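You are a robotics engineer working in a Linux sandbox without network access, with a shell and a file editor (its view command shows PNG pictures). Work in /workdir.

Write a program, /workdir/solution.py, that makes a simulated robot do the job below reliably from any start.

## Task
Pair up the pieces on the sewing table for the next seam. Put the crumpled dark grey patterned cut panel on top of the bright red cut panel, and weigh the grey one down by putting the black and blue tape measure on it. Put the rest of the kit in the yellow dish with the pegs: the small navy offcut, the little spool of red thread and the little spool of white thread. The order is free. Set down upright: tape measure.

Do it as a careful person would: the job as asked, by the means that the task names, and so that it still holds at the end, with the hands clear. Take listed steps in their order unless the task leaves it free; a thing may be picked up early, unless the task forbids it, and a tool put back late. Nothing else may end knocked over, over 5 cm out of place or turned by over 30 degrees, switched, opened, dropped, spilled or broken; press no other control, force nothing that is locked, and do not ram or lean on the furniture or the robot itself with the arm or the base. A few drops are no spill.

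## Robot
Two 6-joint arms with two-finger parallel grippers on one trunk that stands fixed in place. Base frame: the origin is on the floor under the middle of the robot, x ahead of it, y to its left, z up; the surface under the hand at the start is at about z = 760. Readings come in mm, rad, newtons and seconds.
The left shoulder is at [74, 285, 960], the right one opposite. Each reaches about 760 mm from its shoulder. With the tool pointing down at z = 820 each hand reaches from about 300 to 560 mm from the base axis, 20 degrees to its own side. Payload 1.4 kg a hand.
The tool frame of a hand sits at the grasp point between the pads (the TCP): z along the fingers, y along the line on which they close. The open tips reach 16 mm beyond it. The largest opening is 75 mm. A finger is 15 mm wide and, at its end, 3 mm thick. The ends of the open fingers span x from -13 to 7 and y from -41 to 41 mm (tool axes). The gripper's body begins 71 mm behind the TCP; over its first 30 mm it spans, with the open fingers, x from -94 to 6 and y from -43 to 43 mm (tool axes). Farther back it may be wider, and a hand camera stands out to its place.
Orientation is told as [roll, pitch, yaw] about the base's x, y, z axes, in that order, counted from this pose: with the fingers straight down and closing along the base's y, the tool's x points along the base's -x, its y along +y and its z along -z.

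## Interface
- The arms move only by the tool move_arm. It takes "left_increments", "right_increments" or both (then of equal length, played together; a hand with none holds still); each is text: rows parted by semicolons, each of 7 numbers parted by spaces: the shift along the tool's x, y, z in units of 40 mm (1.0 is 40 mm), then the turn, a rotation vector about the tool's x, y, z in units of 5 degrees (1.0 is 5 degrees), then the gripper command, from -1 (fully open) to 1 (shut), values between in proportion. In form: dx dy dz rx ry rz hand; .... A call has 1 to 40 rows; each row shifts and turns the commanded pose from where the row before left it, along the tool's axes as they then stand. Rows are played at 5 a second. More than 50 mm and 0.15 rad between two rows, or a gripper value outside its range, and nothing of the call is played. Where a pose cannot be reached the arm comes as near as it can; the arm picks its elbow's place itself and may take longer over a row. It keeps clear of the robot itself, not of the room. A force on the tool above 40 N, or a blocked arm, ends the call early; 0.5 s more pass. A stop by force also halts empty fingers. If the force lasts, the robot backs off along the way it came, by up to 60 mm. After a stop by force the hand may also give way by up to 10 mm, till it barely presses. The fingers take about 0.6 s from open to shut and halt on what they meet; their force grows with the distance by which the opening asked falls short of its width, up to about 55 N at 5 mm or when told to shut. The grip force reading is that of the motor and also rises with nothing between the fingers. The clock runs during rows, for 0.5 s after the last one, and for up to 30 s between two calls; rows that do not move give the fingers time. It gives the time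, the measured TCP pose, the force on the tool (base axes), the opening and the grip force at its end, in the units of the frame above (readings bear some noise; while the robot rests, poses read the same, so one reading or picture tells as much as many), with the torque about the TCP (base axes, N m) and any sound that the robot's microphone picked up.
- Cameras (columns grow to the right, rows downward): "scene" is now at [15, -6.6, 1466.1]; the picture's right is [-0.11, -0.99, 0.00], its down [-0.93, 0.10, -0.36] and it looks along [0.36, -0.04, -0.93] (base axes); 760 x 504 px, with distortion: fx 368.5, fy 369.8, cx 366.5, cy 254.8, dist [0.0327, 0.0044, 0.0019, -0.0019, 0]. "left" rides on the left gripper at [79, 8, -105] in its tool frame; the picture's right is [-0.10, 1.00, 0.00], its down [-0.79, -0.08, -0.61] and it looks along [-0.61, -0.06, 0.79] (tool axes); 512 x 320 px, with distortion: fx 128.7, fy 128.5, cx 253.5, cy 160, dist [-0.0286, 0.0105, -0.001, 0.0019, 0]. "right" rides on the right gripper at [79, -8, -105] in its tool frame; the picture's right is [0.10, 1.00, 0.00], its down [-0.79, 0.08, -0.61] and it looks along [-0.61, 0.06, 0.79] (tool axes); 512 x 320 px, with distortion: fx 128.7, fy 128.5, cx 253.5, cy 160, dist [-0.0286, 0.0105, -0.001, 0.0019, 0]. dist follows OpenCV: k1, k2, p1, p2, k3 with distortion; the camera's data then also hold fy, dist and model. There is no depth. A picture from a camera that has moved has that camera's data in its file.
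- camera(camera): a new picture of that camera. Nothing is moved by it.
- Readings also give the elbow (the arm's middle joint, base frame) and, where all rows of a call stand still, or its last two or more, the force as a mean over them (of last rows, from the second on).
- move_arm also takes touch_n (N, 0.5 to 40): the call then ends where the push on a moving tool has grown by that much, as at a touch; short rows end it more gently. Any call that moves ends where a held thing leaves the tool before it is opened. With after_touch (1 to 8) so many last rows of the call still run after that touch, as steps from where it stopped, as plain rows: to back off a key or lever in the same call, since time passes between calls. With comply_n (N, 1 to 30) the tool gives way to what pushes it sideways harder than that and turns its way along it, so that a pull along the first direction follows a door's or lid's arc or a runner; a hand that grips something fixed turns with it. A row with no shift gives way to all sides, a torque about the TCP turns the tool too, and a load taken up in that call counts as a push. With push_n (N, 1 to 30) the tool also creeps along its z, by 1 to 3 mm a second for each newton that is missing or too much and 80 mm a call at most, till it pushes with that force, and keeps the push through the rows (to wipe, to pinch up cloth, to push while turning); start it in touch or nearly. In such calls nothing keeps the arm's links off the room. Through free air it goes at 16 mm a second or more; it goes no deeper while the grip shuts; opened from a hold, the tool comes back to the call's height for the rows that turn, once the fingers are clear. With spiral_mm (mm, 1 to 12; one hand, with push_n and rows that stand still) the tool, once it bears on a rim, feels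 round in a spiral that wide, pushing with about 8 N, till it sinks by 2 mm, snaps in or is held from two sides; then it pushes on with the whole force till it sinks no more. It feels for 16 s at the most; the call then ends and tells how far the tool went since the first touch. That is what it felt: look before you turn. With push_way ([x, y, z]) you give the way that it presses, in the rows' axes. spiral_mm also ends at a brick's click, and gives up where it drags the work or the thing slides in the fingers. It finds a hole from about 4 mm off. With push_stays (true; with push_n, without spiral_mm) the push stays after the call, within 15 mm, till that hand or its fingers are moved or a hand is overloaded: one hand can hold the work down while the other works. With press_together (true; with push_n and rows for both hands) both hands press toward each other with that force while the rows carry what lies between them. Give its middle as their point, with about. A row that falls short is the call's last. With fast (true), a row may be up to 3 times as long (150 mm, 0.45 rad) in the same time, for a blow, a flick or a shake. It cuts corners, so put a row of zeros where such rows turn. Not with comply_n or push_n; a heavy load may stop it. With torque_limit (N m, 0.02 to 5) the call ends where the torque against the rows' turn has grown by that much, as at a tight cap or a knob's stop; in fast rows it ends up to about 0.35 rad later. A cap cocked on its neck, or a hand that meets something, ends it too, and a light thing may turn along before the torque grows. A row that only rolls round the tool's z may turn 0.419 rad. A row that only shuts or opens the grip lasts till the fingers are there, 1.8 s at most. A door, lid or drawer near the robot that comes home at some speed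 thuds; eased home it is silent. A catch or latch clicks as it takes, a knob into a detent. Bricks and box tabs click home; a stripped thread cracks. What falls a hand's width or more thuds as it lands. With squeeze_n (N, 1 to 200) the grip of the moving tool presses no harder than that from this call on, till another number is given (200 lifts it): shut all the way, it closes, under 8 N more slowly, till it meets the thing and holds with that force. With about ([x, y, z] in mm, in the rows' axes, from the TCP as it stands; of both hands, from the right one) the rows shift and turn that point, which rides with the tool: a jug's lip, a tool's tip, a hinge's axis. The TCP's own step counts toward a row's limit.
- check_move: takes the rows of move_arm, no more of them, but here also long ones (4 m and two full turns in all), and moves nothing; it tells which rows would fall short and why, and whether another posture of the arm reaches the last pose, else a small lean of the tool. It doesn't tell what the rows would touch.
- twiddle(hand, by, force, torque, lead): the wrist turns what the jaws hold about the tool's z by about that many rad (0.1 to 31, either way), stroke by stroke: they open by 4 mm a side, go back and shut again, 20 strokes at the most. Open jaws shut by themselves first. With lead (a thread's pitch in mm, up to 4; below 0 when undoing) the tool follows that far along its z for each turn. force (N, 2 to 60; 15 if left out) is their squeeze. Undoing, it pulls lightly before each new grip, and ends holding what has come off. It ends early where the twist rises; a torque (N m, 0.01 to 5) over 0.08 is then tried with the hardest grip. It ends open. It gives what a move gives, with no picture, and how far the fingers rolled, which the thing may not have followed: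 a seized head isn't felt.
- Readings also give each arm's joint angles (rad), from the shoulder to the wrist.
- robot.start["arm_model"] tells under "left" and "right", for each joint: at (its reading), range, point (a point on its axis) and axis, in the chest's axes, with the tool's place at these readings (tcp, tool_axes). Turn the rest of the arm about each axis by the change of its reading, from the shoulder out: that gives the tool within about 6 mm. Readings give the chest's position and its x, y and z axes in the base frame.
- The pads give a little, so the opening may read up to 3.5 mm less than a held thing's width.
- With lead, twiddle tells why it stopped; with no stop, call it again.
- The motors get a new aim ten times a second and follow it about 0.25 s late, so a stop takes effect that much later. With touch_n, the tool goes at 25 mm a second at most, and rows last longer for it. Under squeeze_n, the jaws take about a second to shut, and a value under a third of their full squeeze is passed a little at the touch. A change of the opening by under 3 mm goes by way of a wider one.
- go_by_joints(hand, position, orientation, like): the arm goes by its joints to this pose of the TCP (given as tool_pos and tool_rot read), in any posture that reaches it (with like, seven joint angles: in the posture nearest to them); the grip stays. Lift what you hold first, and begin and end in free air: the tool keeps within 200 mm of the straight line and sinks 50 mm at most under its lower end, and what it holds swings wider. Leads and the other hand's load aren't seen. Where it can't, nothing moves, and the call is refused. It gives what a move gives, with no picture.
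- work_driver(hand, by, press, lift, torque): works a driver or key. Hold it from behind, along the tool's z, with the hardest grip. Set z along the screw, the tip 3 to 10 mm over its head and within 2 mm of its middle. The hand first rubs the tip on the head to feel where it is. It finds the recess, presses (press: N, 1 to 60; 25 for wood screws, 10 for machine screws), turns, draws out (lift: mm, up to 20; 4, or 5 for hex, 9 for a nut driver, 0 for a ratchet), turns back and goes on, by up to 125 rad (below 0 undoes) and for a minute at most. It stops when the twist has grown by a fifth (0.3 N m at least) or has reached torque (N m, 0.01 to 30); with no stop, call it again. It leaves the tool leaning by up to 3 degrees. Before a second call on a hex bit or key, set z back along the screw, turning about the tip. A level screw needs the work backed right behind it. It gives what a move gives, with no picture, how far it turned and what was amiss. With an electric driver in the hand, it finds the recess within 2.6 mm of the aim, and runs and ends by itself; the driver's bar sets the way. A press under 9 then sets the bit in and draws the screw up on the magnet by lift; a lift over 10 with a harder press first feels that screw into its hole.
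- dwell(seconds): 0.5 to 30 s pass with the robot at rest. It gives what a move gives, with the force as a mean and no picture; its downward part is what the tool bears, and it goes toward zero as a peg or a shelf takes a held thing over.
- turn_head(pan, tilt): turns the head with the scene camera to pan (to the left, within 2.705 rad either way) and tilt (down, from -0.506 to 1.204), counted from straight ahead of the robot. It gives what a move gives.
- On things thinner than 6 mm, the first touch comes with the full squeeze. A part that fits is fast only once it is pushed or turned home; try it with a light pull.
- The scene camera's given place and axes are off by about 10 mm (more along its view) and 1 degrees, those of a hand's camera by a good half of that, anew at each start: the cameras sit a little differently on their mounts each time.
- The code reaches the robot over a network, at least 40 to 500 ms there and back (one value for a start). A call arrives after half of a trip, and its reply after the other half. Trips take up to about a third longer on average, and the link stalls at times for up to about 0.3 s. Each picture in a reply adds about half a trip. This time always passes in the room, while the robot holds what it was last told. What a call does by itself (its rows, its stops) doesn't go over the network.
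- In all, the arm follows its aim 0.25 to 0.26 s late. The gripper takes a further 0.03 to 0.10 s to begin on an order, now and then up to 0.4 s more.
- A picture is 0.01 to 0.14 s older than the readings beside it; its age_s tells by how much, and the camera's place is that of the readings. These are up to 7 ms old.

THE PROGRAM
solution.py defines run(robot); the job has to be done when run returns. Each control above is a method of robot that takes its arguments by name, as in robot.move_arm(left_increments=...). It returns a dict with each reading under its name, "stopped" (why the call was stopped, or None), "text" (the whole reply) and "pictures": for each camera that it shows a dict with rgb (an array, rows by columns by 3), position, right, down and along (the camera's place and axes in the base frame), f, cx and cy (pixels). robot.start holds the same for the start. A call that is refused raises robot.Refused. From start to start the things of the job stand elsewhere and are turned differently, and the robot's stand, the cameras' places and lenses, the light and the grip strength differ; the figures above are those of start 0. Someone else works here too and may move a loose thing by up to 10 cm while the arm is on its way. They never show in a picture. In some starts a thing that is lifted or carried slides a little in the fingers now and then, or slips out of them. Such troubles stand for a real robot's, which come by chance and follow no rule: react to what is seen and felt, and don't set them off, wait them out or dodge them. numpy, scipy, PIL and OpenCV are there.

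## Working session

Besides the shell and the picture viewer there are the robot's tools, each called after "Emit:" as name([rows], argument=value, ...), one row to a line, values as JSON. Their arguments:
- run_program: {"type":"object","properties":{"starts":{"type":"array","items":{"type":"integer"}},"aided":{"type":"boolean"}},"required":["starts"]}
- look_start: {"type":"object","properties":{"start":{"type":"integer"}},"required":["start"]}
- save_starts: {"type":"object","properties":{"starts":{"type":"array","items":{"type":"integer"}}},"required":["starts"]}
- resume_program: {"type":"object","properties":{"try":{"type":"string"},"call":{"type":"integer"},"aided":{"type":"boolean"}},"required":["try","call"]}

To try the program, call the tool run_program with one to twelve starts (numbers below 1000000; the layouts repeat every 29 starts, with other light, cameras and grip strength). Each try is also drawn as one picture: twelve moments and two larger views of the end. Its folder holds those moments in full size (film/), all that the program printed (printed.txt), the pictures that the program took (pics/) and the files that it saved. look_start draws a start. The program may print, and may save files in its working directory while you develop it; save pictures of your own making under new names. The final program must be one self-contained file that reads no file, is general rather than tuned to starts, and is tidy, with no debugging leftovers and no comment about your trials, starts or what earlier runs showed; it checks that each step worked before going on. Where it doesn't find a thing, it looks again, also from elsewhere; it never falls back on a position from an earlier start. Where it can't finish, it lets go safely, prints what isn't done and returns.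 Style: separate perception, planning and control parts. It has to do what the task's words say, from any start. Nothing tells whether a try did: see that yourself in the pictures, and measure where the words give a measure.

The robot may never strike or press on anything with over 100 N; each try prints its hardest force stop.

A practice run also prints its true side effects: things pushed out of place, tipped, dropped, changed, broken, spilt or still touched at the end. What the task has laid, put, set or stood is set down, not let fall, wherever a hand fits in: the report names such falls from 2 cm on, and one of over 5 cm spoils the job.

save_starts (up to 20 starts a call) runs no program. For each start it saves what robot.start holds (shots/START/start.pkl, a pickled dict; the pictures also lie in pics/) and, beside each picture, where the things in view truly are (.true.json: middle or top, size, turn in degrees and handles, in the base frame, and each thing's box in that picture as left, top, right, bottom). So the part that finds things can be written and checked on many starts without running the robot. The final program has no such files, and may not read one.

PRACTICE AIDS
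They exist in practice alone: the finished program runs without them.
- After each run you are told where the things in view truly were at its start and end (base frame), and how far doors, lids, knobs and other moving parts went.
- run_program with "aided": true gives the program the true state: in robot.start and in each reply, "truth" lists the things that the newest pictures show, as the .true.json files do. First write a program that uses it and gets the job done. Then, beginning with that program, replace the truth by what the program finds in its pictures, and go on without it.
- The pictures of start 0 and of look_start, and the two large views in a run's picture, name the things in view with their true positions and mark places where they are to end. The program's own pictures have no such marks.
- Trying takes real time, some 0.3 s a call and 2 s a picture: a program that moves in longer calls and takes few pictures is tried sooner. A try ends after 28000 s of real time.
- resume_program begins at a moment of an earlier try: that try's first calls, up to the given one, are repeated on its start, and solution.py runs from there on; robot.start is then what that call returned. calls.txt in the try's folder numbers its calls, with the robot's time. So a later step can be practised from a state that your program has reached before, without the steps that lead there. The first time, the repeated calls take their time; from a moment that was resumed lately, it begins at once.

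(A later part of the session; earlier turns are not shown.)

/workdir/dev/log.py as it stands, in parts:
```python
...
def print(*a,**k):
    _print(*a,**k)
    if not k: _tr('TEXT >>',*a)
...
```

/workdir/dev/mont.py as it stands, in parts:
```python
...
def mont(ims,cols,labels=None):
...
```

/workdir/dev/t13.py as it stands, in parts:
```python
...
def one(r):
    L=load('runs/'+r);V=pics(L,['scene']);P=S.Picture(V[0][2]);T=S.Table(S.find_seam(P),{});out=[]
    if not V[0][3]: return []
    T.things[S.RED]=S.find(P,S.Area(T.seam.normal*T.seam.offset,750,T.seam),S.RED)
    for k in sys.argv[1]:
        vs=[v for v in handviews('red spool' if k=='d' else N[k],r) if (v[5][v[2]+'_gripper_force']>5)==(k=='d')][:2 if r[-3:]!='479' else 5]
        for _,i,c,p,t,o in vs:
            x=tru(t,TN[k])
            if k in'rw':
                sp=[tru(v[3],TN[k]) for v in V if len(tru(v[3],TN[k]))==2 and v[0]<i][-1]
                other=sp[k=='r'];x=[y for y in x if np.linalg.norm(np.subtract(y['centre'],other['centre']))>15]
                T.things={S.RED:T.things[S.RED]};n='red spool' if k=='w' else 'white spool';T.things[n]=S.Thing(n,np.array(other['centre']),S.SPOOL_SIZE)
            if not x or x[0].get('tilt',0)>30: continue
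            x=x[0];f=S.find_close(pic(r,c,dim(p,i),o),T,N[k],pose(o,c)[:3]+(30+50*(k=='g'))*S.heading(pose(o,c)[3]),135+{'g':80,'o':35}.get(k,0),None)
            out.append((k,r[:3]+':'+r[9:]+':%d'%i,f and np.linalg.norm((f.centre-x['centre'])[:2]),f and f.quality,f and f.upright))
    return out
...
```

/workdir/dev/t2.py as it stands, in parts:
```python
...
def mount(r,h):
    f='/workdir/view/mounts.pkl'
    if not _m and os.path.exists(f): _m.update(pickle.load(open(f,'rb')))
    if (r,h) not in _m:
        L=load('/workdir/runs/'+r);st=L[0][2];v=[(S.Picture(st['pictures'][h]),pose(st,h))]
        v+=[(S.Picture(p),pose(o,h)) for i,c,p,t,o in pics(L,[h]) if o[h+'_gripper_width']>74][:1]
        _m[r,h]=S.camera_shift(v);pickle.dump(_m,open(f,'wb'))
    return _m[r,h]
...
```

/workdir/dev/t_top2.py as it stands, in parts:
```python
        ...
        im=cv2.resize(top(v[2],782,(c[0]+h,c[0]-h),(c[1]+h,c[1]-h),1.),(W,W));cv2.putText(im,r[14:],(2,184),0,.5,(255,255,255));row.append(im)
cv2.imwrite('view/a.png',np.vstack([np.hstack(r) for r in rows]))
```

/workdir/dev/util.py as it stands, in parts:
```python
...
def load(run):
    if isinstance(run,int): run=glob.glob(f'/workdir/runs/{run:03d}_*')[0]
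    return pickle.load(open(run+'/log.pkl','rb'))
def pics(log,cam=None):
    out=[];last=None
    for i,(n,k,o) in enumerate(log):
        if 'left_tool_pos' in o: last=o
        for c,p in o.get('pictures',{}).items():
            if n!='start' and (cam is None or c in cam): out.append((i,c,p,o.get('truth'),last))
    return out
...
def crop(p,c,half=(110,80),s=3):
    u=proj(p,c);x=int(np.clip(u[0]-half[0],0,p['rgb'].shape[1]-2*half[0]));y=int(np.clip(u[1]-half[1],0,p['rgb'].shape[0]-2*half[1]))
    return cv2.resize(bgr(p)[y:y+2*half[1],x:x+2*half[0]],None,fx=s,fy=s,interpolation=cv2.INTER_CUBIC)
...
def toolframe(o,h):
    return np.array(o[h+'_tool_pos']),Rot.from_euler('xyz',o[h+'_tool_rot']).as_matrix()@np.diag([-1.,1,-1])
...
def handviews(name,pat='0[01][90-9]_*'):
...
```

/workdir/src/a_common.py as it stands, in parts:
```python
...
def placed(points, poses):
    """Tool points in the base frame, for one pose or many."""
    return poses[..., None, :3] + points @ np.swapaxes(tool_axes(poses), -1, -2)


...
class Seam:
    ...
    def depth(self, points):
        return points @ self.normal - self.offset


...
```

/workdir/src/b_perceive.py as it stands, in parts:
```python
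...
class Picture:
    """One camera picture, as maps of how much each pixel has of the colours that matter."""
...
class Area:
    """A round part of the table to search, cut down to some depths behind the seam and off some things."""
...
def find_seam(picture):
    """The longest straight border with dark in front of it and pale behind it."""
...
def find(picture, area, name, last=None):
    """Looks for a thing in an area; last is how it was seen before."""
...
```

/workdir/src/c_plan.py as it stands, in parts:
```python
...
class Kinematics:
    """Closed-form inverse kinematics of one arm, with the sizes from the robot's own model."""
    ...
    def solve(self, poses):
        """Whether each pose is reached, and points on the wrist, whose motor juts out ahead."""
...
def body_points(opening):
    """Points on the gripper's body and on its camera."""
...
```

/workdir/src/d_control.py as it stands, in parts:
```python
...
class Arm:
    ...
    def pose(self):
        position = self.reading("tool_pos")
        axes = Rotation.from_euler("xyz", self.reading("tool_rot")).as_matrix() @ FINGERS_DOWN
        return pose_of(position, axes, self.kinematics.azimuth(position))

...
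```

Emit:
run_program(starts=[601,604,607,610,613,616,619,624], aided=true)

```text
start 601: the program ran to its end; ended at 13 s after 6 calls; force stops 0; side effects: none; picture: runs/030_start601/film.png
truly, at the start (base frame, mm): grey cut panel middle [283.0, 539.0, 769.0], its own corners [[193.0, 521.0, 760.0], [262.0, 446.0, 760.0], [367.0, 556.0, 760.0], [318.0, 622.0, 761.0]], 59% lying open; red cut panel middle [179.0, 291.0, 770.0], its own corners [[81.0, 268.0, 760.0], [216.0, 155.0, 760.0], [279.0, 320.0, 761.0], [179.0, 409.0, 760.0]], 55% lying open; tape measure middle [435.0, 100.0, 793.0], turned -33.0 degrees; navy offcut middle [307.0, 104.0, 762.0], its own corners [[259.0, 98.0, 760.0], [305.0, 61.0, 762.0], [354.0, 109.0, 760.0], [308.0, 145.0, 767.0]], 100% lying open; peg dish middle [525.0, -52.0, 772.0], turned -45.0 degrees; thread spool middle [613.0, 43.0, 781.0], turned -171.0 degrees; clothes peg middle [507.0, -70.0, 769.0], turned -45.0 degrees; pair of shorts middle [427.0, 478.0, 773.0], its own corners (two of the hem, then the upper outer ends) [[222.0, 433.0, 762.0], [410.0, 262.0, 763.0], [592.0, 553.0, 792.0], [486.0, 661.0, 778.0]], the middle of its top edge [538.0, 603.0, 768.0], 67% lying open; clothes peg middle [525.0, -52.0, 769.0], turned -45.0 degrees; phone middle [586.0, 270.0, 818.0], turned 135.0 degrees; needle bar middle [594.0, 379.0, 883.0], slid to 0.0 (shut 0.0, open 18.0); clothes peg middle [544.0, -33.0, 769.0], turned -45.0 degrees; foot pressure knob middle [602.0, 391.0, 1074.0], turned to 90.0 degrees (shut 0.0, open 180.0); presser foot middle [600.0, 386.0, 853.0], slid to -0.0 (shut 0.0, open 8.0); phone connector middle [214.0, 569.0, 763.0], turned -45.0 degrees; small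 printed cut panel middle [409.0, 561.0, 768.0], its own corners [[321.0, 550.0, 791.0], [386.0, 466.0, 760.0], [489.0, 580.0, 761.0], [403.0, 667.0, 773.0]], 60% lying open
truly, at the end (base frame, mm): grey cut panel middle [283.0, 539.0, 769.0], its own corners [[193.0, 521.0, 760.0], [262.0, 446.0, 760.0], [367.0, 556.0, 760.0], [318.0, 622.0, 761.0]], 59% lying open; red cut panel middle [179.0, 291.0, 770.0], its own corners [[81.0, 268.0, 760.0], [216.0, 155.0, 760.0], [279.0, 320.0, 761.0], [179.0, 409.0, 760.0]], 55% lying open; tape measure middle [435.0, 100.0, 793.0], turned -33.0 degrees; navy offcut middle [307.0, 104.0, 762.0], its own corners [[259.0, 98.0, 760.0], [305.0, 61.0, 762.0], [354.0, 109.0, 760.0], [308.0, 145.0, 767.0]], 100% lying open; peg dish middle [525.0, -52.0, 772.0], turned -45.0 degrees; thread spool middle [613.0, 43.0, 781.0], turned -171.0 degrees; thread spool middle [711.0, -98.0, 781.0], turned -148.0 degrees; phone connector middle [214.0, 569.0, 763.0], turned -45.0 degrees; large thread cone middle [237.0, 735.0, 1004.0], turned -45.0 degrees; charging cable middle [324.0, 678.0, 799.0]; mottled offcut middle [242.0, 754.0, 772.0], its own corners [[173.0, 731.0, 760.0], [220.0, 681.0, 766.0], [305.0, 766.0, 795.0], [238.0, 836.0, 762.0]], 54% lying open; large thread cone middle [339.0, 792.0, 1012.0], turned -45.0 degrees; small printed cut panel middle [409.0, 561.0, 768.0], its own corners [[321.0, 550.0, 791.0], [386.0, 466.0, 760.0], [489.0, 580.0, 761.0], [403.0, 667.0, 773.0]], 60% lying open; pair of shorts middle [427.0, 478.0, 773.0], its own corners (two of the hem, then the upper outer ends) [[222.0, 433.0, 762.0], [410.0, 262.0, 763.0], [592.0, 553.0, 792.0], [486.0, 661.0, 778.0]], the middle of its top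 edge [538.0, 603.0, 768.0], 67% lying open; phone charger middle [424.0, 738.0, 818.0], turned -17.0 degrees; extension socket block middle [424.0, 738.0, 774.0], turned -17.0 degrees
truly, parts that move: needle bar slides from 0 (shut) to 18 (open) mm: 0 at the start, 0 to 0 on the way, 0 at the end; foot pressure knob turns from 0 (shut) to 180 (open) degrees: 90 at the start, 90 to 90 on the way, 90 at the end; presser foot slides from 0 (shut) to 8 (open) mm: -0 at the start, -0 to -0 on the way, -0 at the end
no plan 1.9797581856586017
no plan 20.42899116789595
no plan 54.58105735178728
real 37

start 604: the program ran to its end; ended at 113 s after 83 calls; force stops 0; side effects: none; picture: runs/030_start604/film.png
truly, at the start (base frame, mm): grey cut panel middle [582.0, 181.0, 769.0], its own corners [[505.0, 232.0, 760.0], [500.0, 130.0, 760.0], [653.0, 134.0, 760.0], [665.0, 215.0, 761.0]], 59% lying open; red cut panel middle [332.0, 80.0, 770.0], its own corners [[247.0, 133.0, 760.0], [263.0, -43.0, 760.0], [423.0, 29.0, 761.0], [416.0, 162.0, 760.0]], 55% lying open; tape measure middle [330.0, -269.0, 793.0], turned -89.0 degrees; navy offcut middle [290.0, -143.0, 762.0], its own corners [[252.0, -114.0, 760.0], [258.0, -173.0, 762.0], [327.0, -173.0, 760.0], [321.0, -115.0, 767.0]], 100% lying open; peg dish middle [335.0, -407.0, 772.0], turned -90.0 degrees; thread spool middle [421.0, -408.0, 781.0], turned 71.0 degrees; thread spool middle [378.0, -558.0, 781.0], turned -113.0 degrees; clothes peg middle [309.0, -407.0, 769.0], turned -90.0 degrees; clothes peg middle [335.0, -407.0, 769.0], turned -90.0 degrees; clothes peg middle [361.0, -407.0, 769.0], turned -90.0 degrees; left needle tension knob middle [608.0, -403.0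, 1031.0], turned to 90.0 degrees (shut 0.0, open 180.0); middle needle tension knob middle [608.0, -425.0, 979.0], turned to 90.0 degrees (shut 0.0, open 180.0); right needle tension knob middle [614.0, -445.0, 936.0], turned to 90.0 degrees (shut 0.0, open 180.0); spreader tension knob middle [613.0, -458.0, 889.0], turned to 90.0 degrees (shut 0.0, open 180.0); looper tension knob middle [604.0, -465.0, 851.0], turned to 90.0 degrees (shut 0.0, open 180.0); phone middle [605.0, -224.0, 818.0], turned 90.0 degrees
truly, at the end (base frame, mm): grey cut panel middle [582.0, 181.0, 769.0], its own corners [[505.0, 232.0, 760.0], [500.0, 130.0, 760.0], [653.0, 134.0, 760.0], [665.0, 215.0, 761.0]], 59% lying open; red cut panel middle [332.0, 80.0, 770.0], its own corners [[247.0, 133.0, 760.0], [263.0, -43.0, 760.0], [423.0, 29.0, 761.0], [416.0, 162.0, 760.0]], 55% lying open; tape measure middle [330.0, -269.0, 793.0], turned -89.0 degrees; navy offcut middle [290.0, -143.0, 762.0], its own corners [[252.0, -114.0, 760.0], [258.0, -173.0, 762.0], [327.0, -173.0, 760.0], [321.0, -115.0, 767.0]], 100% lying open; peg dish middle [335.0, -407.0, 772.0], turned -90.0 degrees; thread spool middle [421.0, -408.0, 781.0], turned 71.0 degrees; thread spool middle [557.0, -556.0, 781.0], turned -116.0 degrees; clothes peg middle [309.0, -407.0, 769.0], turned -90.0 degrees; clothes peg middle [335.0, -407.0, 769.0], turned -90.0 degrees; clothes peg middle [361.0, -407.0, 769.0], turned -90.0 degrees; motor switch middle [205.0, -682.0, 670.0], turned to -0.0 degrees (shut 0.0, open 44.0); lamp switch middle [205.0, -738.0, 680.0], turned to 44.0 degrees (shut 0.0, open 44.0)
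truly, parts that move: left needle tension knob turns from 0 (shut) to 180 (open) degrees: 90 at the start, 90 to 90 on the way, 90 at the end; middle needle tension knob turns from 0 (shut) to 180 (open) degrees: 90 at the start, 90 to 90 on the way, 90 at the end; right needle tension knob turns from 0 (shut) to 180 (open) degrees: 90 at the start, 90 to 90 on the way, 90 at the end; spreader tension knob turns from 0 (shut) to 180 (open) degrees: 90 at the start, 90 to 90 on the way, 90 at the end; looper tension knob turns from 0 (shut) to 180 (open) degrees: 90 at the start, 90 to 90 on the way, 90 at the end; motor switch turns from 0 (shut) to 44 (open) degrees: -0 at the start, -0 to -0 on the way, -0 at the end; lamp switch turns from 0 (shut) to 44 (open) degrees: 44 at the start, 44 to 44 on the way, 44 at the end; looper cover door turns from 0 (shut) to 80 (open) degrees: -0 at the start, -0 to -0 on the way, -0 at the end
real 163

start 607: the program ran to its end; ended at 115 s after 86 calls; force stops 0; side effects: none; picture: runs/030_start607/film.png
truly, at the start (base frame, mm): grey cut panel middle [632.0, 181.0, 769.0], its own corners [[555.0, 232.0, 760.0], [550.0, 130.0, 760.0], [703.0, 134.0, 760.0], [715.0, 215.0, 761.0]], 59% lying open; red cut panel middle [382.0, 80.0, 770.0], its own corners [[297.0, 133.0, 760.0], [313.0, -43.0, 760.0], [473.0, 29.0, 761.0], [466.0, 162.0, 760.0]], 55% lying open; tape measure middle [399.0, -281.0, 793.0], turned 75.0 degrees; navy offcut middle [340.0, -143.0, 762.0], its own corners [[302.0, -114.0, 760.0], [308.0, -173.0, 762.0], [377.0, -173.0, 760.0], [371.0, -115.0, 767.0]], 100% lying open; peg dish middle [385.0, -413.0, 772.0], turned -90.0 degrees; thread spool middle [486.0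, -259.0, 781.0], turned -157.0 degrees; thread spool middle [473.0, -404.0, 781.0], turned 39.0 degrees; clothes peg middle [359.0, -413.0, 769.0], turned -90.0 degrees; clothes peg middle [385.0, -413.0, 769.0], turned -90.0 degrees; clothes peg middle [411.0, -413.0, 769.0], turned -90.0 degrees; left needle tension knob middle [658.0, -403.0, 1031.0], turned to 90.0 degrees (shut 0.0, open 180.0); middle needle tension knob middle [658.0, -425.0, 979.0], turned to 90.0 degrees (shut 0.0, open 180.0); phone middle [655.0, -224.0, 818.0], turned 90.0 degrees; right needle tension knob middle [664.0, -445.0, 936.0], turned to 90.0 degrees (shut 0.0, open 180.0); spreader tension knob middle [663.0, -458.0, 889.0], turned to 90.0 degrees (shut 0.0, open 180.0); oil filler lid middle [736.0, -285.0, 1058.0], turned to -0.0 degrees (shut 0.0, open 110.0)
truly, at the end (base frame, mm): grey cut panel middle [632.0, 181.0, 769.0], its own corners [[555.0, 232.0, 760.0], [550.0, 130.0, 760.0], [703.0, 134.0, 760.0], [715.0, 215.0, 761.0]], 59% lying open; red cut panel middle [382.0, 80.0, 770.0], its own corners [[297.0, 133.0, 760.0], [313.0, -43.0, 760.0], [473.0, 29.0, 761.0], [466.0, 162.0, 760.0]], 55% lying open; tape measure middle [399.0, -281.0, 793.0], turned 75.0 degrees; navy offcut middle [340.0, -143.0, 762.0], its own corners [[302.0, -114.0, 760.0], [308.0, -173.0, 762.0], [377.0, -173.0, 760.0], [371.0, -115.0, 767.0]], 100% lying open; peg dish middle [385.0, -413.0, 772.0], turned -90.0 degrees; thread spool middle [486.0, -259.0, 781.0], turned -157.0 degrees; thread spool middle [607.0, -406.0, 781.0], turned 39.0 degrees; clothes peg middle [359.0, -413.0, 769.0], turned -90.0 degrees; motor switch middle [255.0, -682.0, 670.0], turned to -0.0 degrees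 (shut 0.0, open 44.0); clothes peg middle [385.0, -413.0, 769.0], turned -90.0 degrees; lamp switch middle [255.0, -738.0, 680.0], turned to 44.0 degrees (shut 0.0, open 44.0); clothes peg middle [411.0, -413.0, 769.0], turned -90.0 degrees
truly, parts that move: left needle tension knob turns from 0 (shut) to 180 (open) degrees: 90 at the start, 90 to 90 on the way, 90 at the end; middle needle tension knob turns from 0 (shut) to 180 (open) degrees: 90 at the start, 90 to 90 on the way, 90 at the end; right needle tension knob turns from 0 (shut) to 180 (open) degrees: 90 at the start, 90 to 90 on the way, 90 at the end; spreader tension knob turns from 0 (shut) to 180 (open) degrees: 90 at the start, 90 to 90 on the way, 90 at the end; oil filler lid turns from 0 (shut) to 110 (open) degrees: -0 at the start, -0 to -0 on the way, -0 at the end; looper cover door turns from 0 (shut) to 80 (open) degrees: -0 at the start, -0 to -0 on the way, -0 at the end; motor switch turns from 0 (shut) to 44 (open) degrees: -0 at the start, -0 to -0 on the way, -0 at the end; lamp switch turns from 0 (shut) to 44 (open) degrees: 44 at the start, 44 to 44 on the way, 44 at the end
real 166

start 610: the program ran to its end; ended at 107 s after 81 calls; force stops 0; side effects: none; picture: runs/030_start610/film.png
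truly, at the start (base frame, mm): grey cut panel middle [582.0, 181.0, 769.0], its own corners [[505.0, 232.0, 760.0], [500.0, 130.0, 760.0], [653.0, 134.0, 760.0], [665.0, 215.0, 761.0]], 59% lying open; red cut panel middle [332.0, 80.0, 770.0], its own corners [[247.0, 133.0, 760.0], [263.0, -43.0, 760.0], [423.0, 29.0, 761.0], [416.0, 162.0, 760.0]], 55% lying open; tape measure middle [459.0, -171.0, 793.0], turned -79.0 degrees; navy offcut middle [290.0, -143.0, 762.0], its own corners [[252.0, -114.0, 760.0], [258.0, -173.0, 762.0], [327.0, -173.0, 760.0], [321.0, -115.0, 767.0]], 100% lying open; peg dish middle [296.0, -280.0, 772.0], turned -90.0 degrees; thread spool middle [478.0, -340.0, 781.0], turned -19.0 degrees; thread spool middle [497.0, -285.0, 781.0], turned 131.0 degrees; clothes peg middle [322.0, -280.0, 769.0], turned -90.0 degrees; clothes peg middle [296.0, -280.0, 769.0], turned -90.0 degrees; clothes peg middle [270.0, -280.0, 769.0], turned -90.0 degrees; left needle tension knob middle [608.0, -403.0, 1031.0], turned to 90.0 degrees (shut 0.0, open 180.0); middle needle tension knob middle [608.0, -425.0, 979.0], turned to 90.0 degrees (shut 0.0, open 180.0); phone middle [605.0, -224.0, 818.0], turned 90.0 degrees; right needle tension knob middle [614.0, -445.0, 936.0], turned to 90.0 degrees (shut 0.0, open 180.0); spreader tension knob middle [613.0, -458.0, 889.0], turned to 90.0 degrees (shut 0.0, open 180.0); looper cover door middle [626.0, -346.0, 812.0], turned to -0.0 degrees (shut 0.0, open 80.0)
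truly, at the end (base frame, mm): grey cut panel middle [582.0, 181.0, 769.0], its own corners [[505.0, 232.0, 760.0], [500.0, 130.0, 760.0], [653.0, 134.0, 760.0], [665.0, 215.0, 761.0]], 59% lying open; red cut panel middle [332.0, 80.0, 770.0], its own corners [[247.0, 133.0, 760.0], [263.0, -43.0, 760.0], [423.0, 29.0, 761.0], [416.0, 162.0, 760.0]], 55% lying open; tape measure middle [459.0, -171.0, 793.0], turned -79.0 degrees; navy offcut middle [290.0, -143.0, 762.0], its own corners [[252.0, -114.0, 760.0], [258.0, -173.0, 762.0], [327.0, -173.0, 760.0], [321.0, -115.0, 767.0]], 100% lying open; peg dish middle [296.0, -280.0, 772.0], turned -90.0 degrees; thread spool middle [478.0, -340.0, 781.0], turned -19.0 degrees; thread spool middle [554.0, -284.0, 781.0], turned 132.0 degrees; clothes peg middle [270.0, -280.0, 769.0], turned -90.0 degrees; motor switch middle [205.0, -682.0, 670.0], turned to -0.0 degrees (shut 0.0, open 44.0); clothes peg middle [296.0, -280.0, 769.0], turned -90.0 degrees; lamp switch middle [205.0, -738.0, 680.0], turned to 44.0 degrees (shut 0.0, open 44.0); clothes peg middle [322.0, -280.0, 769.0], turned -90.0 degrees
truly, parts that move: left needle tension knob turns from 0 (shut) to 180 (open) degrees: 90 at the start, 90 to 90 on the way, 90 at the end; middle needle tension knob turns from 0 (shut) to 180 (open) degrees: 90 at the start, 90 to 90 on the way, 90 at the end; right needle tension knob turns from 0 (shut) to 180 (open) degrees: 90 at the start, 90 to 90 on the way, 90 at the end; spreader tension knob turns from 0 (shut) to 180 (open) degrees: 90 at the start, 90 to 90 on the way, 90 at the end; looper cover door turns from 0 (shut) to 80 (open) degrees: -0 at the start, -0 to -0 on the way, -0 at the end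; oil filler lid turns from 0 (shut) to 110 (open) degrees: -0 at the start, -0 to -0 on the way, -0 at the end; motor switch turns from 0 (shut) to 44 (open) degrees: -0 at the start, -0 to -0 on the way, -0 at the end; lamp switch turns from 0 (shut) to 44 (open) degrees: 44 at the start, 44 to 44 on the way, 44 at the end
real 158

start 613: the program ran to its end; ended at 114 s after 82 calls; force stops 0; side effects: none; picture: runs/030_start613/film.png
truly, at the start (base frame, mm): grey cut panel middle [582.0, 181.0, 769.0], its own corners [[505.0, 232.0, 760.0], [500.0, 130.0, 760.0], [653.0, 134.0, 760.0], [665.0, 215.0, 761.0]], 59% lying open; red cut panel middle [332.0, 80.0, 770.0], its own corners [[247.0, 133.0, 760.0], [263.0, -43.0, 760.0], [423.0, 29.0, 761.0], [416.0, 162.0, 760.0]], 55% lying open; tape measure middle [326.0, -327.0, 793.0], turned -163.0 degrees; navy offcut middle [290.0, -143.0, 762.0], its own corners [[252.0, -114.0, 760.0], [258.0, -173.0, 762.0], [327.0, -173.0, 760.0], [321.0, -115.0, 767.0]], 100% lying open; peg dish middle [335.0, -459.0, 772.0], turned -90.0 degrees; thread spool middle [446.0, -435.0, 781.0], turned 51.0 degrees; thread spool middle [400.0, -563.0, 781.0], turned 18.0 degrees; clothes peg middle [309.0, -459.0, 769.0], turned -90.0 degrees; clothes peg middle [335.0, -459.0, 769.0], turned -90.0 degrees; clothes peg middle [361.0, -459.0, 769.0], turned -90.0 degrees; left needle tension knob middle [608.0, -403.0, 1031.0], turned to 90.0 degrees (shut 0.0, open 180.0); middle needle tension knob middle [608.0, -425.0, 979.0], turned to 90.0 degrees (shut 0.0, open 180.0); right needle tension knob middle [614.0, -445.0, 936.0], turned to 90.0 degrees (shut 0.0, open 180.0); spreader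 tension knob middle [613.0, -458.0, 889.0], turned to 90.0 degrees (shut 0.0, open 180.0); looper tension knob middle [604.0, -465.0, 851.0], turned to 90.0 degrees (shut 0.0, open 180.0); phone middle [605.0, -224.0, 818.0], turned 90.0 degrees
truly, at the end (base frame, mm): grey cut panel middle [582.0, 181.0, 769.0], its own corners [[505.0, 232.0, 760.0], [500.0, 130.0, 760.0], [653.0, 134.0, 760.0], [665.0, 215.0, 761.0]], 59% lying open; red cut panel middle [332.0, 80.0, 770.0], its own corners [[247.0, 133.0, 760.0], [263.0, -43.0, 760.0], [423.0, 29.0, 761.0], [416.0, 162.0, 760.0]], 55% lying open; tape measure middle [326.0, -327.0, 793.0], turned -163.0 degrees; navy offcut middle [290.0, -143.0, 762.0], its own corners [[252.0, -114.0, 760.0], [258.0, -173.0, 762.0], [327.0, -173.0, 760.0], [321.0, -115.0, 767.0]], 100% lying open; peg dish middle [335.0, -459.0, 772.0], turned -90.0 degrees; thread spool middle [446.0, -435.0, 781.0], turned 51.0 degrees; thread spool middle [564.0, -562.0, 781.0], turned 18.0 degrees; clothes peg middle [309.0, -459.0, 769.0], turned -90.0 degrees; clothes peg middle [335.0, -459.0, 769.0], turned -90.0 degrees; clothes peg middle [361.0, -459.0, 769.0], turned -90.0 degrees; motor switch middle [205.0, -682.0, 670.0], turned to -0.0 degrees (shut 0.0, open 44.0); lamp switch middle [205.0, -738.0, 680.0], turned to 44.0 degrees (shut 0.0, open 44.0)
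truly, parts that move: left needle tension knob turns from 0 (shut) to 180 (open) degrees: 90 at the start, 90 to 90 on the way, 90 at the end; middle needle tension knob turns from 0 (shut) to 180 (open) degrees: 90 at the start, 90 to 90 on the way, 90 at the end; right needle tension knob turns from 0 (shut) to 180 (open) degrees: 90 at the start, 90 to 90 on the way, 90 at the end; spreader tension knob turns from 0 (shut) to 180 (open) degrees: 90 at the start, 90 to 90 on the way, 90 at the end; looper tension knob turns from 0 (shut) to 180 (open) degrees: 90 at the start, 90 to 90 on the way, 90 at the end; motor switch turns from 0 (shut) to 44 (open) degrees: -0 at the start, -0 to -0 on the way, -0 at the end; lamp switch turns from 0 (shut) to 44 (open) degrees: 44 at the start, 44 to 44 on the way, 44 at the end; looper cover door turns from 0 (shut) to 80 (open) degrees: -0 at the start, -0 to -0 on the way, -0 at the end
real 167

start 616: the program ran to its end; ended at 146 s after 86 calls; force stops 0; side effects: none; picture: runs/030_start616/film.png
truly, at the start (base frame, mm): grey cut panel middle [582.0, 181.0, 769.0], its own corners [[505.0, 232.0, 760.0], [500.0, 130.0, 760.0], [653.0, 134.0, 760.0], [665.0, 215.0, 761.0]], 59% lying open; red cut panel middle [332.0, 80.0, 770.0], its own corners [[247.0, 133.0, 760.0], [263.0, -43.0, 760.0], [423.0, 29.0, 761.0], [416.0, 162.0, 760.0]], 55% lying open; tape measure middle [452.0, -235.0, 793.0], turned -116.0 degrees; navy offcut middle [290.0, -143.0, 762.0], its own corners [[252.0, -114.0, 760.0], [258.0, -173.0, 762.0], [327.0, -173.0, 760.0], [321.0, -115.0, 767.0]], 100% lying open; peg dish middle [335.0, -444.0, 772.0], turned -90.0 degrees; thread spool middle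 [471.0, -376.0, 781.0], turned 74.0 degrees; thread spool middle [407.0, -636.0, 781.0], turned 147.0 degrees; clothes peg middle [309.0, -444.0, 769.0], turned -90.0 degrees; clothes peg middle [335.0, -444.0, 769.0], turned -90.0 degrees; clothes peg middle [361.0, -444.0, 769.0], turned -90.0 degrees; left needle tension knob middle [608.0, -403.0, 1031.0], turned to 90.0 degrees (shut 0.0, open 180.0); middle needle tension knob middle [608.0, -425.0, 979.0], turned to 90.0 degrees (shut 0.0, open 180.0); right needle tension knob middle [614.0, -445.0, 936.0], turned to 90.0 degrees (shut 0.0, open 180.0); spreader tension knob middle [613.0, -458.0, 889.0], turned to 90.0 degrees (shut 0.0, open 180.0); looper tension knob middle [604.0, -465.0, 851.0], turned to 90.0 degrees (shut 0.0, open 180.0); phone middle [605.0, -224.0, 818.0], turned 90.0 degrees
truly, at the end (base frame, mm): grey cut panel middle [582.0, 181.0, 769.0], its own corners [[505.0, 232.0, 760.0], [500.0, 130.0, 760.0], [653.0, 134.0, 760.0], [665.0, 215.0, 761.0]], 59% lying open; red cut panel middle [332.0, 80.0, 770.0], its own corners [[247.0, 133.0, 760.0], [263.0, -43.0, 760.0], [423.0, 29.0, 761.0], [416.0, 162.0, 760.0]], 55% lying open; tape measure middle [452.0, -235.0, 793.0], turned -116.0 degrees; navy offcut middle [290.0, -143.0, 762.0], its own corners [[252.0, -114.0, 760.0], [258.0, -173.0, 762.0], [327.0, -173.0, 760.0], [321.0, -115.0, 767.0]], 100% lying open; peg dish middle [335.0, -444.0, 772.0], turned -90.0 degrees; thread spool middle [471.0, -376.0, 781.0], turned 74.0 degrees; thread spool middle [554.0, -660.0, 781.0], turned 139.0 degrees; clothes peg middle [309.0, -444.0, 769.0], turned -90.0 degrees; clothes peg middle [335.0, -444.0, 769.0], turned -90.0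 degrees; clothes peg middle [361.0, -444.0, 769.0], turned -90.0 degrees; motor switch middle [205.0, -682.0, 670.0], turned to -0.0 degrees (shut 0.0, open 44.0); lamp switch middle [205.0, -738.0, 680.0], turned to 44.0 degrees (shut 0.0, open 44.0)
truly, parts that move: left needle tension knob turns from 0 (shut) to 180 (open) degrees: 90 at the start, 90 to 90 on the way, 90 at the end; middle needle tension knob turns from 0 (shut) to 180 (open) degrees: 90 at the start, 90 to 90 on the way, 90 at the end; right needle tension knob turns from 0 (shut) to 180 (open) degrees: 90 at the start, 90 to 90 on the way, 90 at the end; spreader tension knob turns from 0 (shut) to 180 (open) degrees: 90 at the start, 90 to 90 on the way, 90 at the end; looper tension knob turns from 0 (shut) to 180 (open) degrees: 90 at the start, 90 to 90 on the way, 90 at the end; oil filler lid turns from 0 (shut) to 110 (open) degrees: -0 at the start, -0 to -0 on the way, -0 at the end; motor switch turns from 0 (shut) to 44 (open) degrees: -0 at the start, -0 to -0 on the way, -0 at the end; lamp switch turns from 0 (shut) to 44 (open) degrees: 44 at the start, 44 to 44 on the way, 44 at the end
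real 194

start 619: the program crashed; ended at 100 s after 63 calls; force stops 1, the hardest at 40 N; side effects: spool white is still touched; tension is still touched; picture: runs/030_start619/film.png
truly, at the start (base frame, mm): grey cut panel middle [682.0, 181.0, 769.0], its own corners [[605.0, 232.0, 760.0], [600.0, 130.0, 760.0], [753.0, 134.0, 760.0], [765.0, 215.0, 761.0]], 59% lying open; red cut panel middle [432.0, 80.0, 770.0], its own corners [[347.0, 133.0, 760.0], [363.0, -43.0, 760.0], [523.0, 29.0, 761.0], [516.0, 162.0, 760.0]], 55% lying open; tape measure middle [501.0, -161.0, 793.0], turned -15.0 degrees; navy offcut middle [390.0, -143.0, 762.0], its own corners [[352.0, -114.0, 760.0], [358.0, -173.0, 762.0], [427.0, -173.0, 760.0], [421.0, -115.0, 767.0]], 100% lying open; peg dish middle [435.0, -263.0, 772.0], turned -90.0 degrees; thread spool middle [595.0, -155.0, 781.0], turned -116.0 degrees; thread spool middle [589.0, -464.0, 781.0], turned 124.0 degrees; clothes peg middle [409.0, -263.0, 769.0], turned -90.0 degrees; clothes peg middle [435.0, -263.0, 769.0], turned -90.0 degrees; clothes peg middle [461.0, -263.0, 769.0], turned -90.0 degrees; phone middle [705.0, -224.0, 818.0], turned 90.0 degrees; left needle tension knob middle [708.0, -403.0, 1031.0], turned to 90.0 degrees (shut 0.0, open 180.0); middle needle tension knob middle [708.0, -425.0, 979.0], turned to 90.0 degrees (shut 0.0, open 180.0); folded steel cover middle [693.0, -328.0, 764.0], turned -90.0 degrees; looper cover door middle [726.0, -346.0, 812.0], turned to -0.0 degrees (shut 0.0, open 80.0); right needle tension knob middle [714.0, -445.0, 936.0], turned to 90.0 degrees (shut 0.0, open 180.0)
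truly, at the end (base frame, mm): grey cut panel middle [682.0, 181.0, 769.0], its own corners [[605.0, 232.0, 760.0], [600.0, 130.0, 760.0], [753.0, 134.0, 760.0], [765.0, 215.0, 761.0]], 59% lying open; red cut panel middle [432.0, 80.0, 770.0], its own corners [[347.0, 133.0, 760.0], [363.0, -43.0, 760.0], [523.0, 29.0, 761.0], [516.0, 162.0, 760.0]], 55% lying open; tape measure middle [501.0, -161.0, 793.0], turned -15.0 degrees; navy offcut middle [390.0, -143.0, 762.0], its own corners [[352.0, -114.0, 760.0], [358.0, -173.0, 762.0], [427.0, -173.0, 760.0], [421.0, -115.0, 767.0]], 100% lying open; peg dish middle [435.0, -263.0, 772.0], turned -90.0 degrees; thread spool middle [595.0, -155.0, 781.0], turned -116.0 degrees; thread spool middle [652.0, -479.0, 796.0], turned 120.0 degrees; looper tension knob middle [704.0, -466.0, 851.0], turned to 90.0 degrees (shut 0.0, open 180.0); spreader tension knob middle [713.0, -458.0, 889.0], turned to 90.2 degrees (shut 0.0, open 180.0); looper cover door middle [726.0, -346.0, 812.0], turned to -0.0 degrees (shut 0.0, open 80.0); right needle tension knob middle [714.0, -445.0, 936.0], turned to 90.0 degrees (shut 0.0, open 180.0); folded steel cover middle [693.0, -328.0, 764.0], turned -90.0 degrees; middle needle tension knob middle [708.0, -425.0, 979.0], turned to 90.0 degrees (shut 0.0, open 180.0); handwheel middle [806.0, -543.0, 975.0], turned to 0.0 degrees (shut 0.0, open 360.0); left needle tension knob middle [708.0, -403.0, 1031.0], turned to 90.0 degrees (shut 0.0, open 180.0); phone middle [705.0, -224.0, 818.0], turned 90.0 degrees
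truly, parts that move: left needle tension knob turns from 0 (shut) to 180 (open) degrees: 90 at the start, 90 to 90 on the way, 90 at the end; middle needle tension knob turns from 0 (shut) to 180 (open) degrees: 90 at the start, 90 to 90 on the way, 90 at the end; looper cover door turns from 0 (shut) to 80 (open) degrees: -0 at the start, -0 to -0 on the way, -0 at the end; right needle tension knob turns from 0 (shut) to 180 (open) degrees: 90 at the start, 90 to 90 on the way, 90 at the end; motor switch turns from 0 (shut) to 44 (open) degrees: -0 at the start, -0 to -0 on the way, -0 at the end; lamp switch turns from 0 (shut) to 44 (open) degrees: 44 at the start, 44 to 44 on the way, 44 at the end; looper tension knob turns from 0 (shut) to 180 (open) degrees: 90 at the start, 90 to 90 on the way, 90 at the end; spreader tension knob turns from 0 (shut) to 180 (open) degrees: 90 at the start, 90 to 90.2 on the way, 90.2 at the end
real 137
Traceback (most recent call last):
  File "solution.py", line 1819, in run
    try: _run(r)
         ~~~~^^^
  File "solution.py", line 1776, in run
    t.take();t.carry();t.lower(t.plan.release);t.let_go();arm.grip(60)
                       ~~~~~~~^^^^^^^^^^^^^^^^
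  File "solution.py", line 1673, in lower
    arm.settle(shifted(pose, rise * UP), level=True)
    ~~~~~~~~~~^^^^^^^^^^^^^^^^^^^^^^^^^^^^^^^^^^^^^^
  File "solution.py", line 1331, in settle
    self.move(target, speed=75)
    ~~~~~~~~~^^^^^^^^^^^^^^^^^^
  File "solution.py", line 1327, in move
    self.play(self.path(waypoints, speed))
    ~~~~~~~~~^^^^^^^^^^^^^^^^^^^^^^^^^^^^^
  File "solution.py", line 1803, in g
    try: return f(s,*a,**k)
                ~^^^^^^^^^^
  File "solution.py", line 1318, in play
    raise StepFailed(reply["stopped"] or f"the {self.hand} arm fell short")
<run_path>.StepFailed: stopped in row 2 (right hand): the force on the tool passed its limit at 40 N (the readings are from after the stop); the commanded pose is now the measured one

start 624: the program ran to its end; ended at 140 s after 85 calls; force stops 0; side effects: none; picture: runs/030_start624/film.png
truly, at the start (base frame, mm): grey cut panel middle [532.0, 231.0, 769.0], its own corners [[455.0, 282.0, 760.0], [450.0, 180.0, 760.0], [603.0, 184.0, 760.0], [615.0, 265.0, 761.0]], 59% lying open; red cut panel middle [282.0, 130.0, 770.0], its own corners [[197.0, 183.0, 760.0], [213.0, 7.0, 760.0], [373.0, 79.0, 761.0], [366.0, 212.0, 760.0]], 55% lying open; tape measure middle [419.0, -131.0, 793.0], turned -105.0 degrees; navy offcut middle [240.0, -93.0, 762.0], its own corners [[202.0, -64.0, 760.0], [208.0, -123.0, 762.0], [277.0, -123.0, 760.0], [271.0, -65.0, 767.0]], 100% lying open; peg dish middle [285.0, -331.0, 772.0], turned -90.0 degrees; thread spool middle [317.0, -195.0, 781.0], turned -66.0 degrees; thread spool middle [425.0, -417.0, 781.0], turned -132.0 degrees; clothes peg middle [285.0, -331.0, 769.0], turned -90.0 degrees; clothes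 peg middle [311.0, -331.0, 769.0], turned -90.0 degrees; clothes peg middle [259.0, -331.0, 769.0], turned -90.0 degrees; left needle tension knob middle [558.0, -353.0, 1031.0], turned to 90.0 degrees (shut 0.0, open 180.0); middle needle tension knob middle [558.0, -375.0, 979.0], turned to 90.0 degrees (shut 0.0, open 180.0); right needle tension knob middle [564.0, -395.0, 936.0], turned to 90.0 degrees (shut 0.0, open 180.0); spreader tension knob middle [563.0, -408.0, 889.0], turned to 90.0 degrees (shut 0.0, open 180.0); looper tension knob middle [554.0, -415.0, 851.0], turned to 90.0 degrees (shut 0.0, open 180.0); phone middle [555.0, -174.0, 818.0], turned 90.0 degrees
truly, at the end (base frame, mm): grey cut panel middle [532.0, 231.0, 769.0], its own corners [[455.0, 282.0, 760.0], [450.0, 180.0, 760.0], [603.0, 184.0, 760.0], [615.0, 265.0, 761.0]], 59% lying open; red cut panel middle [282.0, 130.0, 770.0], its own corners [[197.0, 183.0, 760.0], [213.0, 7.0, 760.0], [373.0, 79.0, 761.0], [366.0, 212.0, 760.0]], 55% lying open; tape measure middle [419.0, -131.0, 793.0], turned -105.0 degrees; navy offcut middle [240.0, -93.0, 762.0], its own corners [[202.0, -64.0, 760.0], [208.0, -123.0, 762.0], [277.0, -123.0, 760.0], [271.0, -65.0, 767.0]], 100% lying open; peg dish middle [285.0, -331.0, 772.0], turned -90.0 degrees; thread spool middle [317.0, -195.0, 781.0], turned -66.0 degrees; thread spool middle [502.0, -387.0, 781.0], turned -132.0 degrees; clothes peg middle [259.0, -331.0, 769.0], turned -90.0 degrees; motor switch middle [155.0, -632.0, 670.0], turned to -0.0 degrees (shut 0.0, open 44.0); clothes peg middle [285.0, -331.0, 769.0], turned -90.0 degrees; clothes peg middle [311.0, -331.0, 769.0], turned -90.0 degrees
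truly, parts that move: left needle tension knob turns from 0 (shut) to 180 (open) degrees: 90 at the start, 90 to 90 on the way, 90 at the end; middle needle tension knob turns from 0 (shut) to 180 (open) degrees: 90 at the start, 90 to 90 on the way, 90 at the end; right needle tension knob turns from 0 (shut) to 180 (open) degrees: 90 at the start, 90 to 90 on the way, 90 at the end; spreader tension knob turns from 0 (shut) to 180 (open) degrees: 90 at the start, 90 to 90 on the way, 90 at the end; looper tension knob turns from 0 (shut) to 180 (open) degrees: 90 at the start, 90 to 90 on the way, 90 at the end; looper cover door turns from 0 (shut) to 80 (open) degrees: -0 at the start, -0 to -0 on the way, -0 at the end; oil filler lid turns from 0 (shut) to 110 (open) degrees: -0 at the start, -0 to -0 on the way, -0 at the end; foot pressure knob turns from 0 (shut) to 180 (open) degrees: 90 at the start, 90 to 90 on the way, 90 at the end
real 178
```

```bash
cd /workdir && tail -8 runs/030_start619/trace.txt | cut -c1-250; cat > /tmp/a.py <<'E'
from dev.t2 import *
r='030_start619';L=load('runs/'+r);V=pics(L,['scene']);seam=S.find_seam(S.Picture(V[0][2]));print(seam)
K=S.Kinematics(L[0][2],'right')
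for o in (L[-2][2],L[-1][2]):
    p=pose(o,'right');w=K.solve(p)[1];print(p);print(w.round());b=S.placed(S.body_points(42),p);print(b[b[:,0].argsort()[-3:]])
E
OMP_NUM_THREADS=1 python -c "exec(open('/tmp/a.py').read())"; grep SURVEY runs/030_start619/trace.txt | cut -c1-60; grep STEP runs/030_start619/trace.txt; ls runs/030_start619/film; cat /tmp/dim.txt
```

```text
59   r [ 636.  -485.9  794.2    2.3   45.     0. ] [-1.6 -1.1  3.3] [-5.8  1.1  1.7] 60.0
59 SEAT [ 8.1  0.  -6.6]
60   r [ 636.  -485.9  794.2    2.3   45.     0. ] [ 0.9 -1.8  4.4] [-3.6  1.7  0.8] 24.0
61   r [ 614.2 -487.2  846.9    2.3   45.     0. ] [ 2.7  1.3 -6.4] [11.5 -4.6 -1.8] 24.0
62   r [ 645.9 -486.8  819.5    2.3   45.     0. ] [1.1 0.4 6.9] [-11.3   4.1   1. ] 24.0
63 TEXT stopped in row 2 (right hand): the force on the tool passed its limit at 40 N (the readings are from after the stop); the commanded pose is now the measured one | ["right joints allow a turn about the tool's z of: [2.269, -1.745]", 'stops so 
63   r [ 661.5 -487.   814.6    2.8   46.8   -0.4] [0. 0. 0.] [ 6.2 -2.5  0.6] 24.0
63 TEXT >> real 137
Seam(normal=array([1., 0., 0.]), offset=np.float64(603.0))
[ 647.  -486.4  826.4    2.5   45.7   -0.3]
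[[ 614. -511.  984.]
 [ 571. -494. 1032.]
 [ 604. -472. 1008.]
 [ 581. -533. 1008.]
 [ 648. -523. 1018.]
 [ 605. -507. 1066.]
 [ 638. -485. 1042.]
 [ 615. -546. 1042.]
 [ 542. -483. 1058.]]
[[ 661.8 -485.2  943.3]
 [ 662.7 -507.7  943.4]
 [ 663.7 -530.1  943.5]]
[ 661.5 -487.   814.6    2.8   46.8   -0.4]
[[ 625. -511.  972.]
 [ 582. -495. 1019.]
 [ 615. -472.  995.]
 [ 592. -534.  995.]
 [ 659. -524. 1007.]
 [ 615. -507. 1054.]
 [ 649. -485. 1030.]
 [ 625. -546. 1030.]
 [ 552. -484. 1045.]]
[[ 674.  -485.6  931.7]
 [ 675.1 -508.1  931.9]
 [ 676.2 -530.5  932. ]]
6 SURVEY [0. 0. 0.] red panel [424.3  68.3 777. ] y14 q1.00 
6 STEP white spool Plan r [ 587. -482.  788.  -19.   30.    0.] [ 593. -482.  788.  -19.   30.    0.] c3 STOP
25 STEP pale Plan
33 STEP white spool Plan r [ 597. -485.  795.    1.   40.    0.] [ 633. -485.  788.    1.   40.    0.] c5 STOP
47 STEP pale Plan
55 STEP white spool Plan r [ 635. -486.  797.    2.   45.    0.] [ 659. -486.  788.    2.   45.    0.] c17 STOP
00_0s.png
01_12s.png
02_14s.png
03_32s.png
04_43s.png
05_55s.png
06_55s.png
07_67s.png
08_78s.png
09_85s.png
10_91s.png
11_100s.png
o 48 miss [] bad ['021:300:8 21 q1.00', '021:300:10 21 q1.00'] err 8.0 q [100, 100, 100, 100, 100, 100]
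g 48 miss [] bad ['021:294:32 61 q1.00'] err 14.3 q [100, 100, 100, 100, 100, 100]
t 46 miss [] bad [] err 4.8 q [45, 48, 49, 50, 55, 55]
r 48 miss [] bad [] err 5.3 q [68, 77, 83, 84, 84, 84]
d 24 miss [] bad [] err 5.8 q [62, 63, 65, 65, 66, 67]
```

View /workdir/runs/030_start619/film.png

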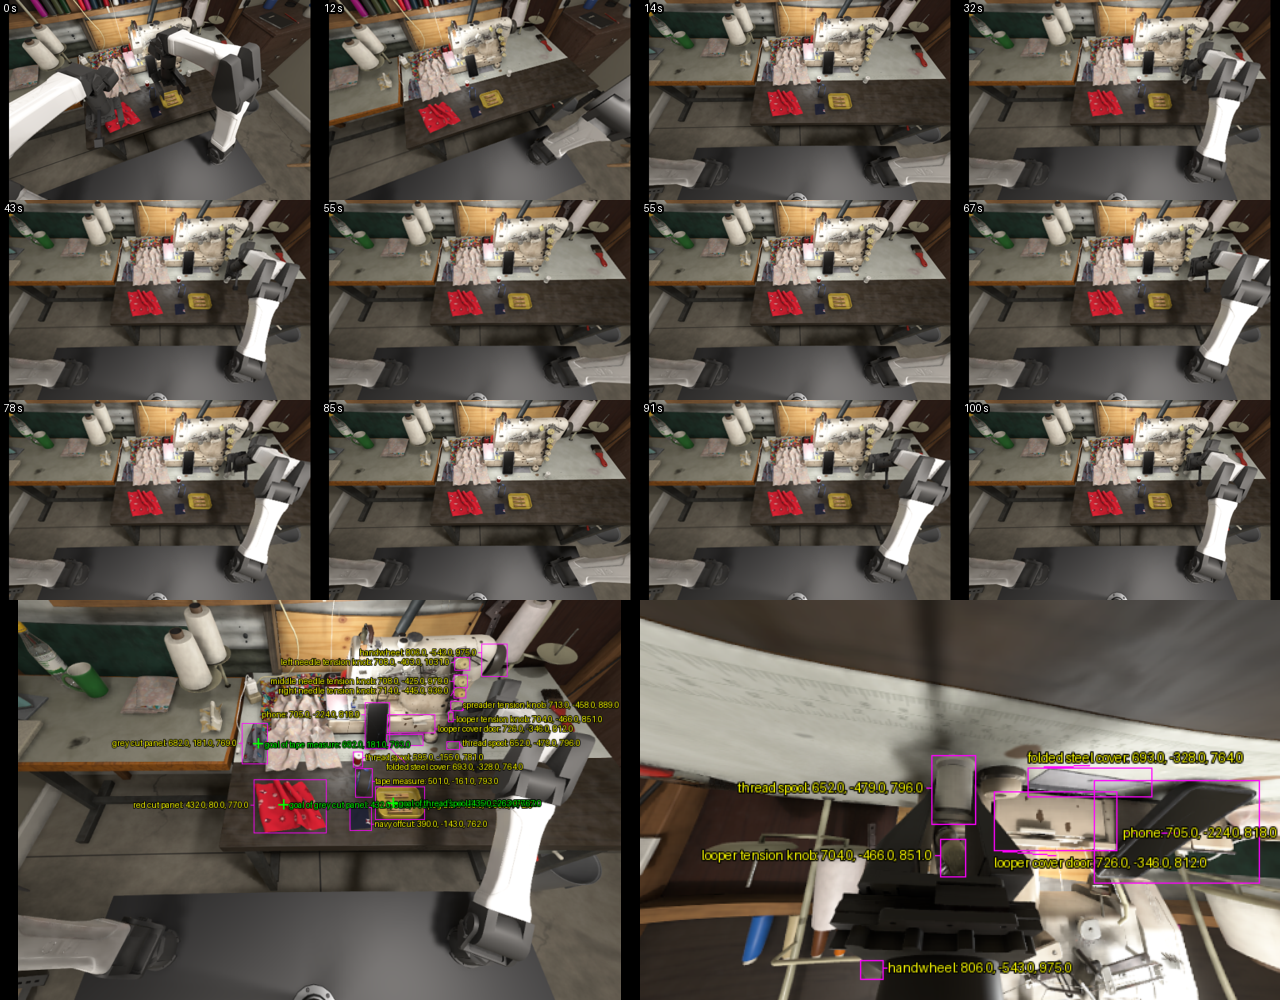

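```bash
cd /workdir && cat > dev/t14.py <<'E'
# dataset of white spools: pale top cases and ordinary ones -> view/white.pkl
from dev.t2 import *
D=[]
for R in sorted(glob.glob('runs/030_*')+glob.glob('runs/02[1256]_*')):
    r=R[5:];L=load(R);V=pics(L,['scene']);P0=S.Picture(V[0][2]);seam=S.find_seam(P0)
    red=S.find(P0,S.Area(seam.normal*seam.offset,750,seam),S.RED)
    two=[(v[0],tru(v[3],'thread spool')) for v in V if len(tru(v[3],'thread spool'))==2]
    if not two: continue
    views=[v[1:] for n in ('white spool','pale') for v in handviews(n,r) if v[5][v[2]+'_gripper_force']<5]
    views+=[v for v in V if r[:3]=='030' or (r[-3:] in('479','311') and v[0]>100)] or V[:1]
    for i,c,p,t,o in views:
        other=([x for k,x in two if k<=i] or [two[0][1]])[-1][0]
        x=[y for y in tru(t,'thread spool') if np.linalg.norm(np.subtract(y['centre'],other['centre']))>15]
        if not x or x[0]['tilt']>30 or x[0]['centre'][2]>786: continue
        D.append(dict(id=r[:3]+':'+r[9:]+':%d'%i,c=c,p=p,corr=0. if c=='scene' else toolframe(o,c)[1]@mount(r,c),seam=seam,red=red,other=np.array(other['centre']),x=np.array(x[0]['centre']),pose=None if c=='scene' else pose(o,c)))
pickle.dump(D,open('view/white.pkl','wb'))
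pale=[d for d in D if d['seam'].depth(d['x'])>-20]
print(len(D),len(pale),sum(d['c']=='scene' for d in pale))
H=[d for d in pale if d['c']!='scene'][::2][:32]
cv2.imwrite('view/a.png',mont([crop(d['p'],d['x'],(32,28),3) for d in H],8,[d['id'][4:] for d in H]))
E
OMP_NUM_THREADS=1 python -m dev.t14
```

```text
231 106 28
```

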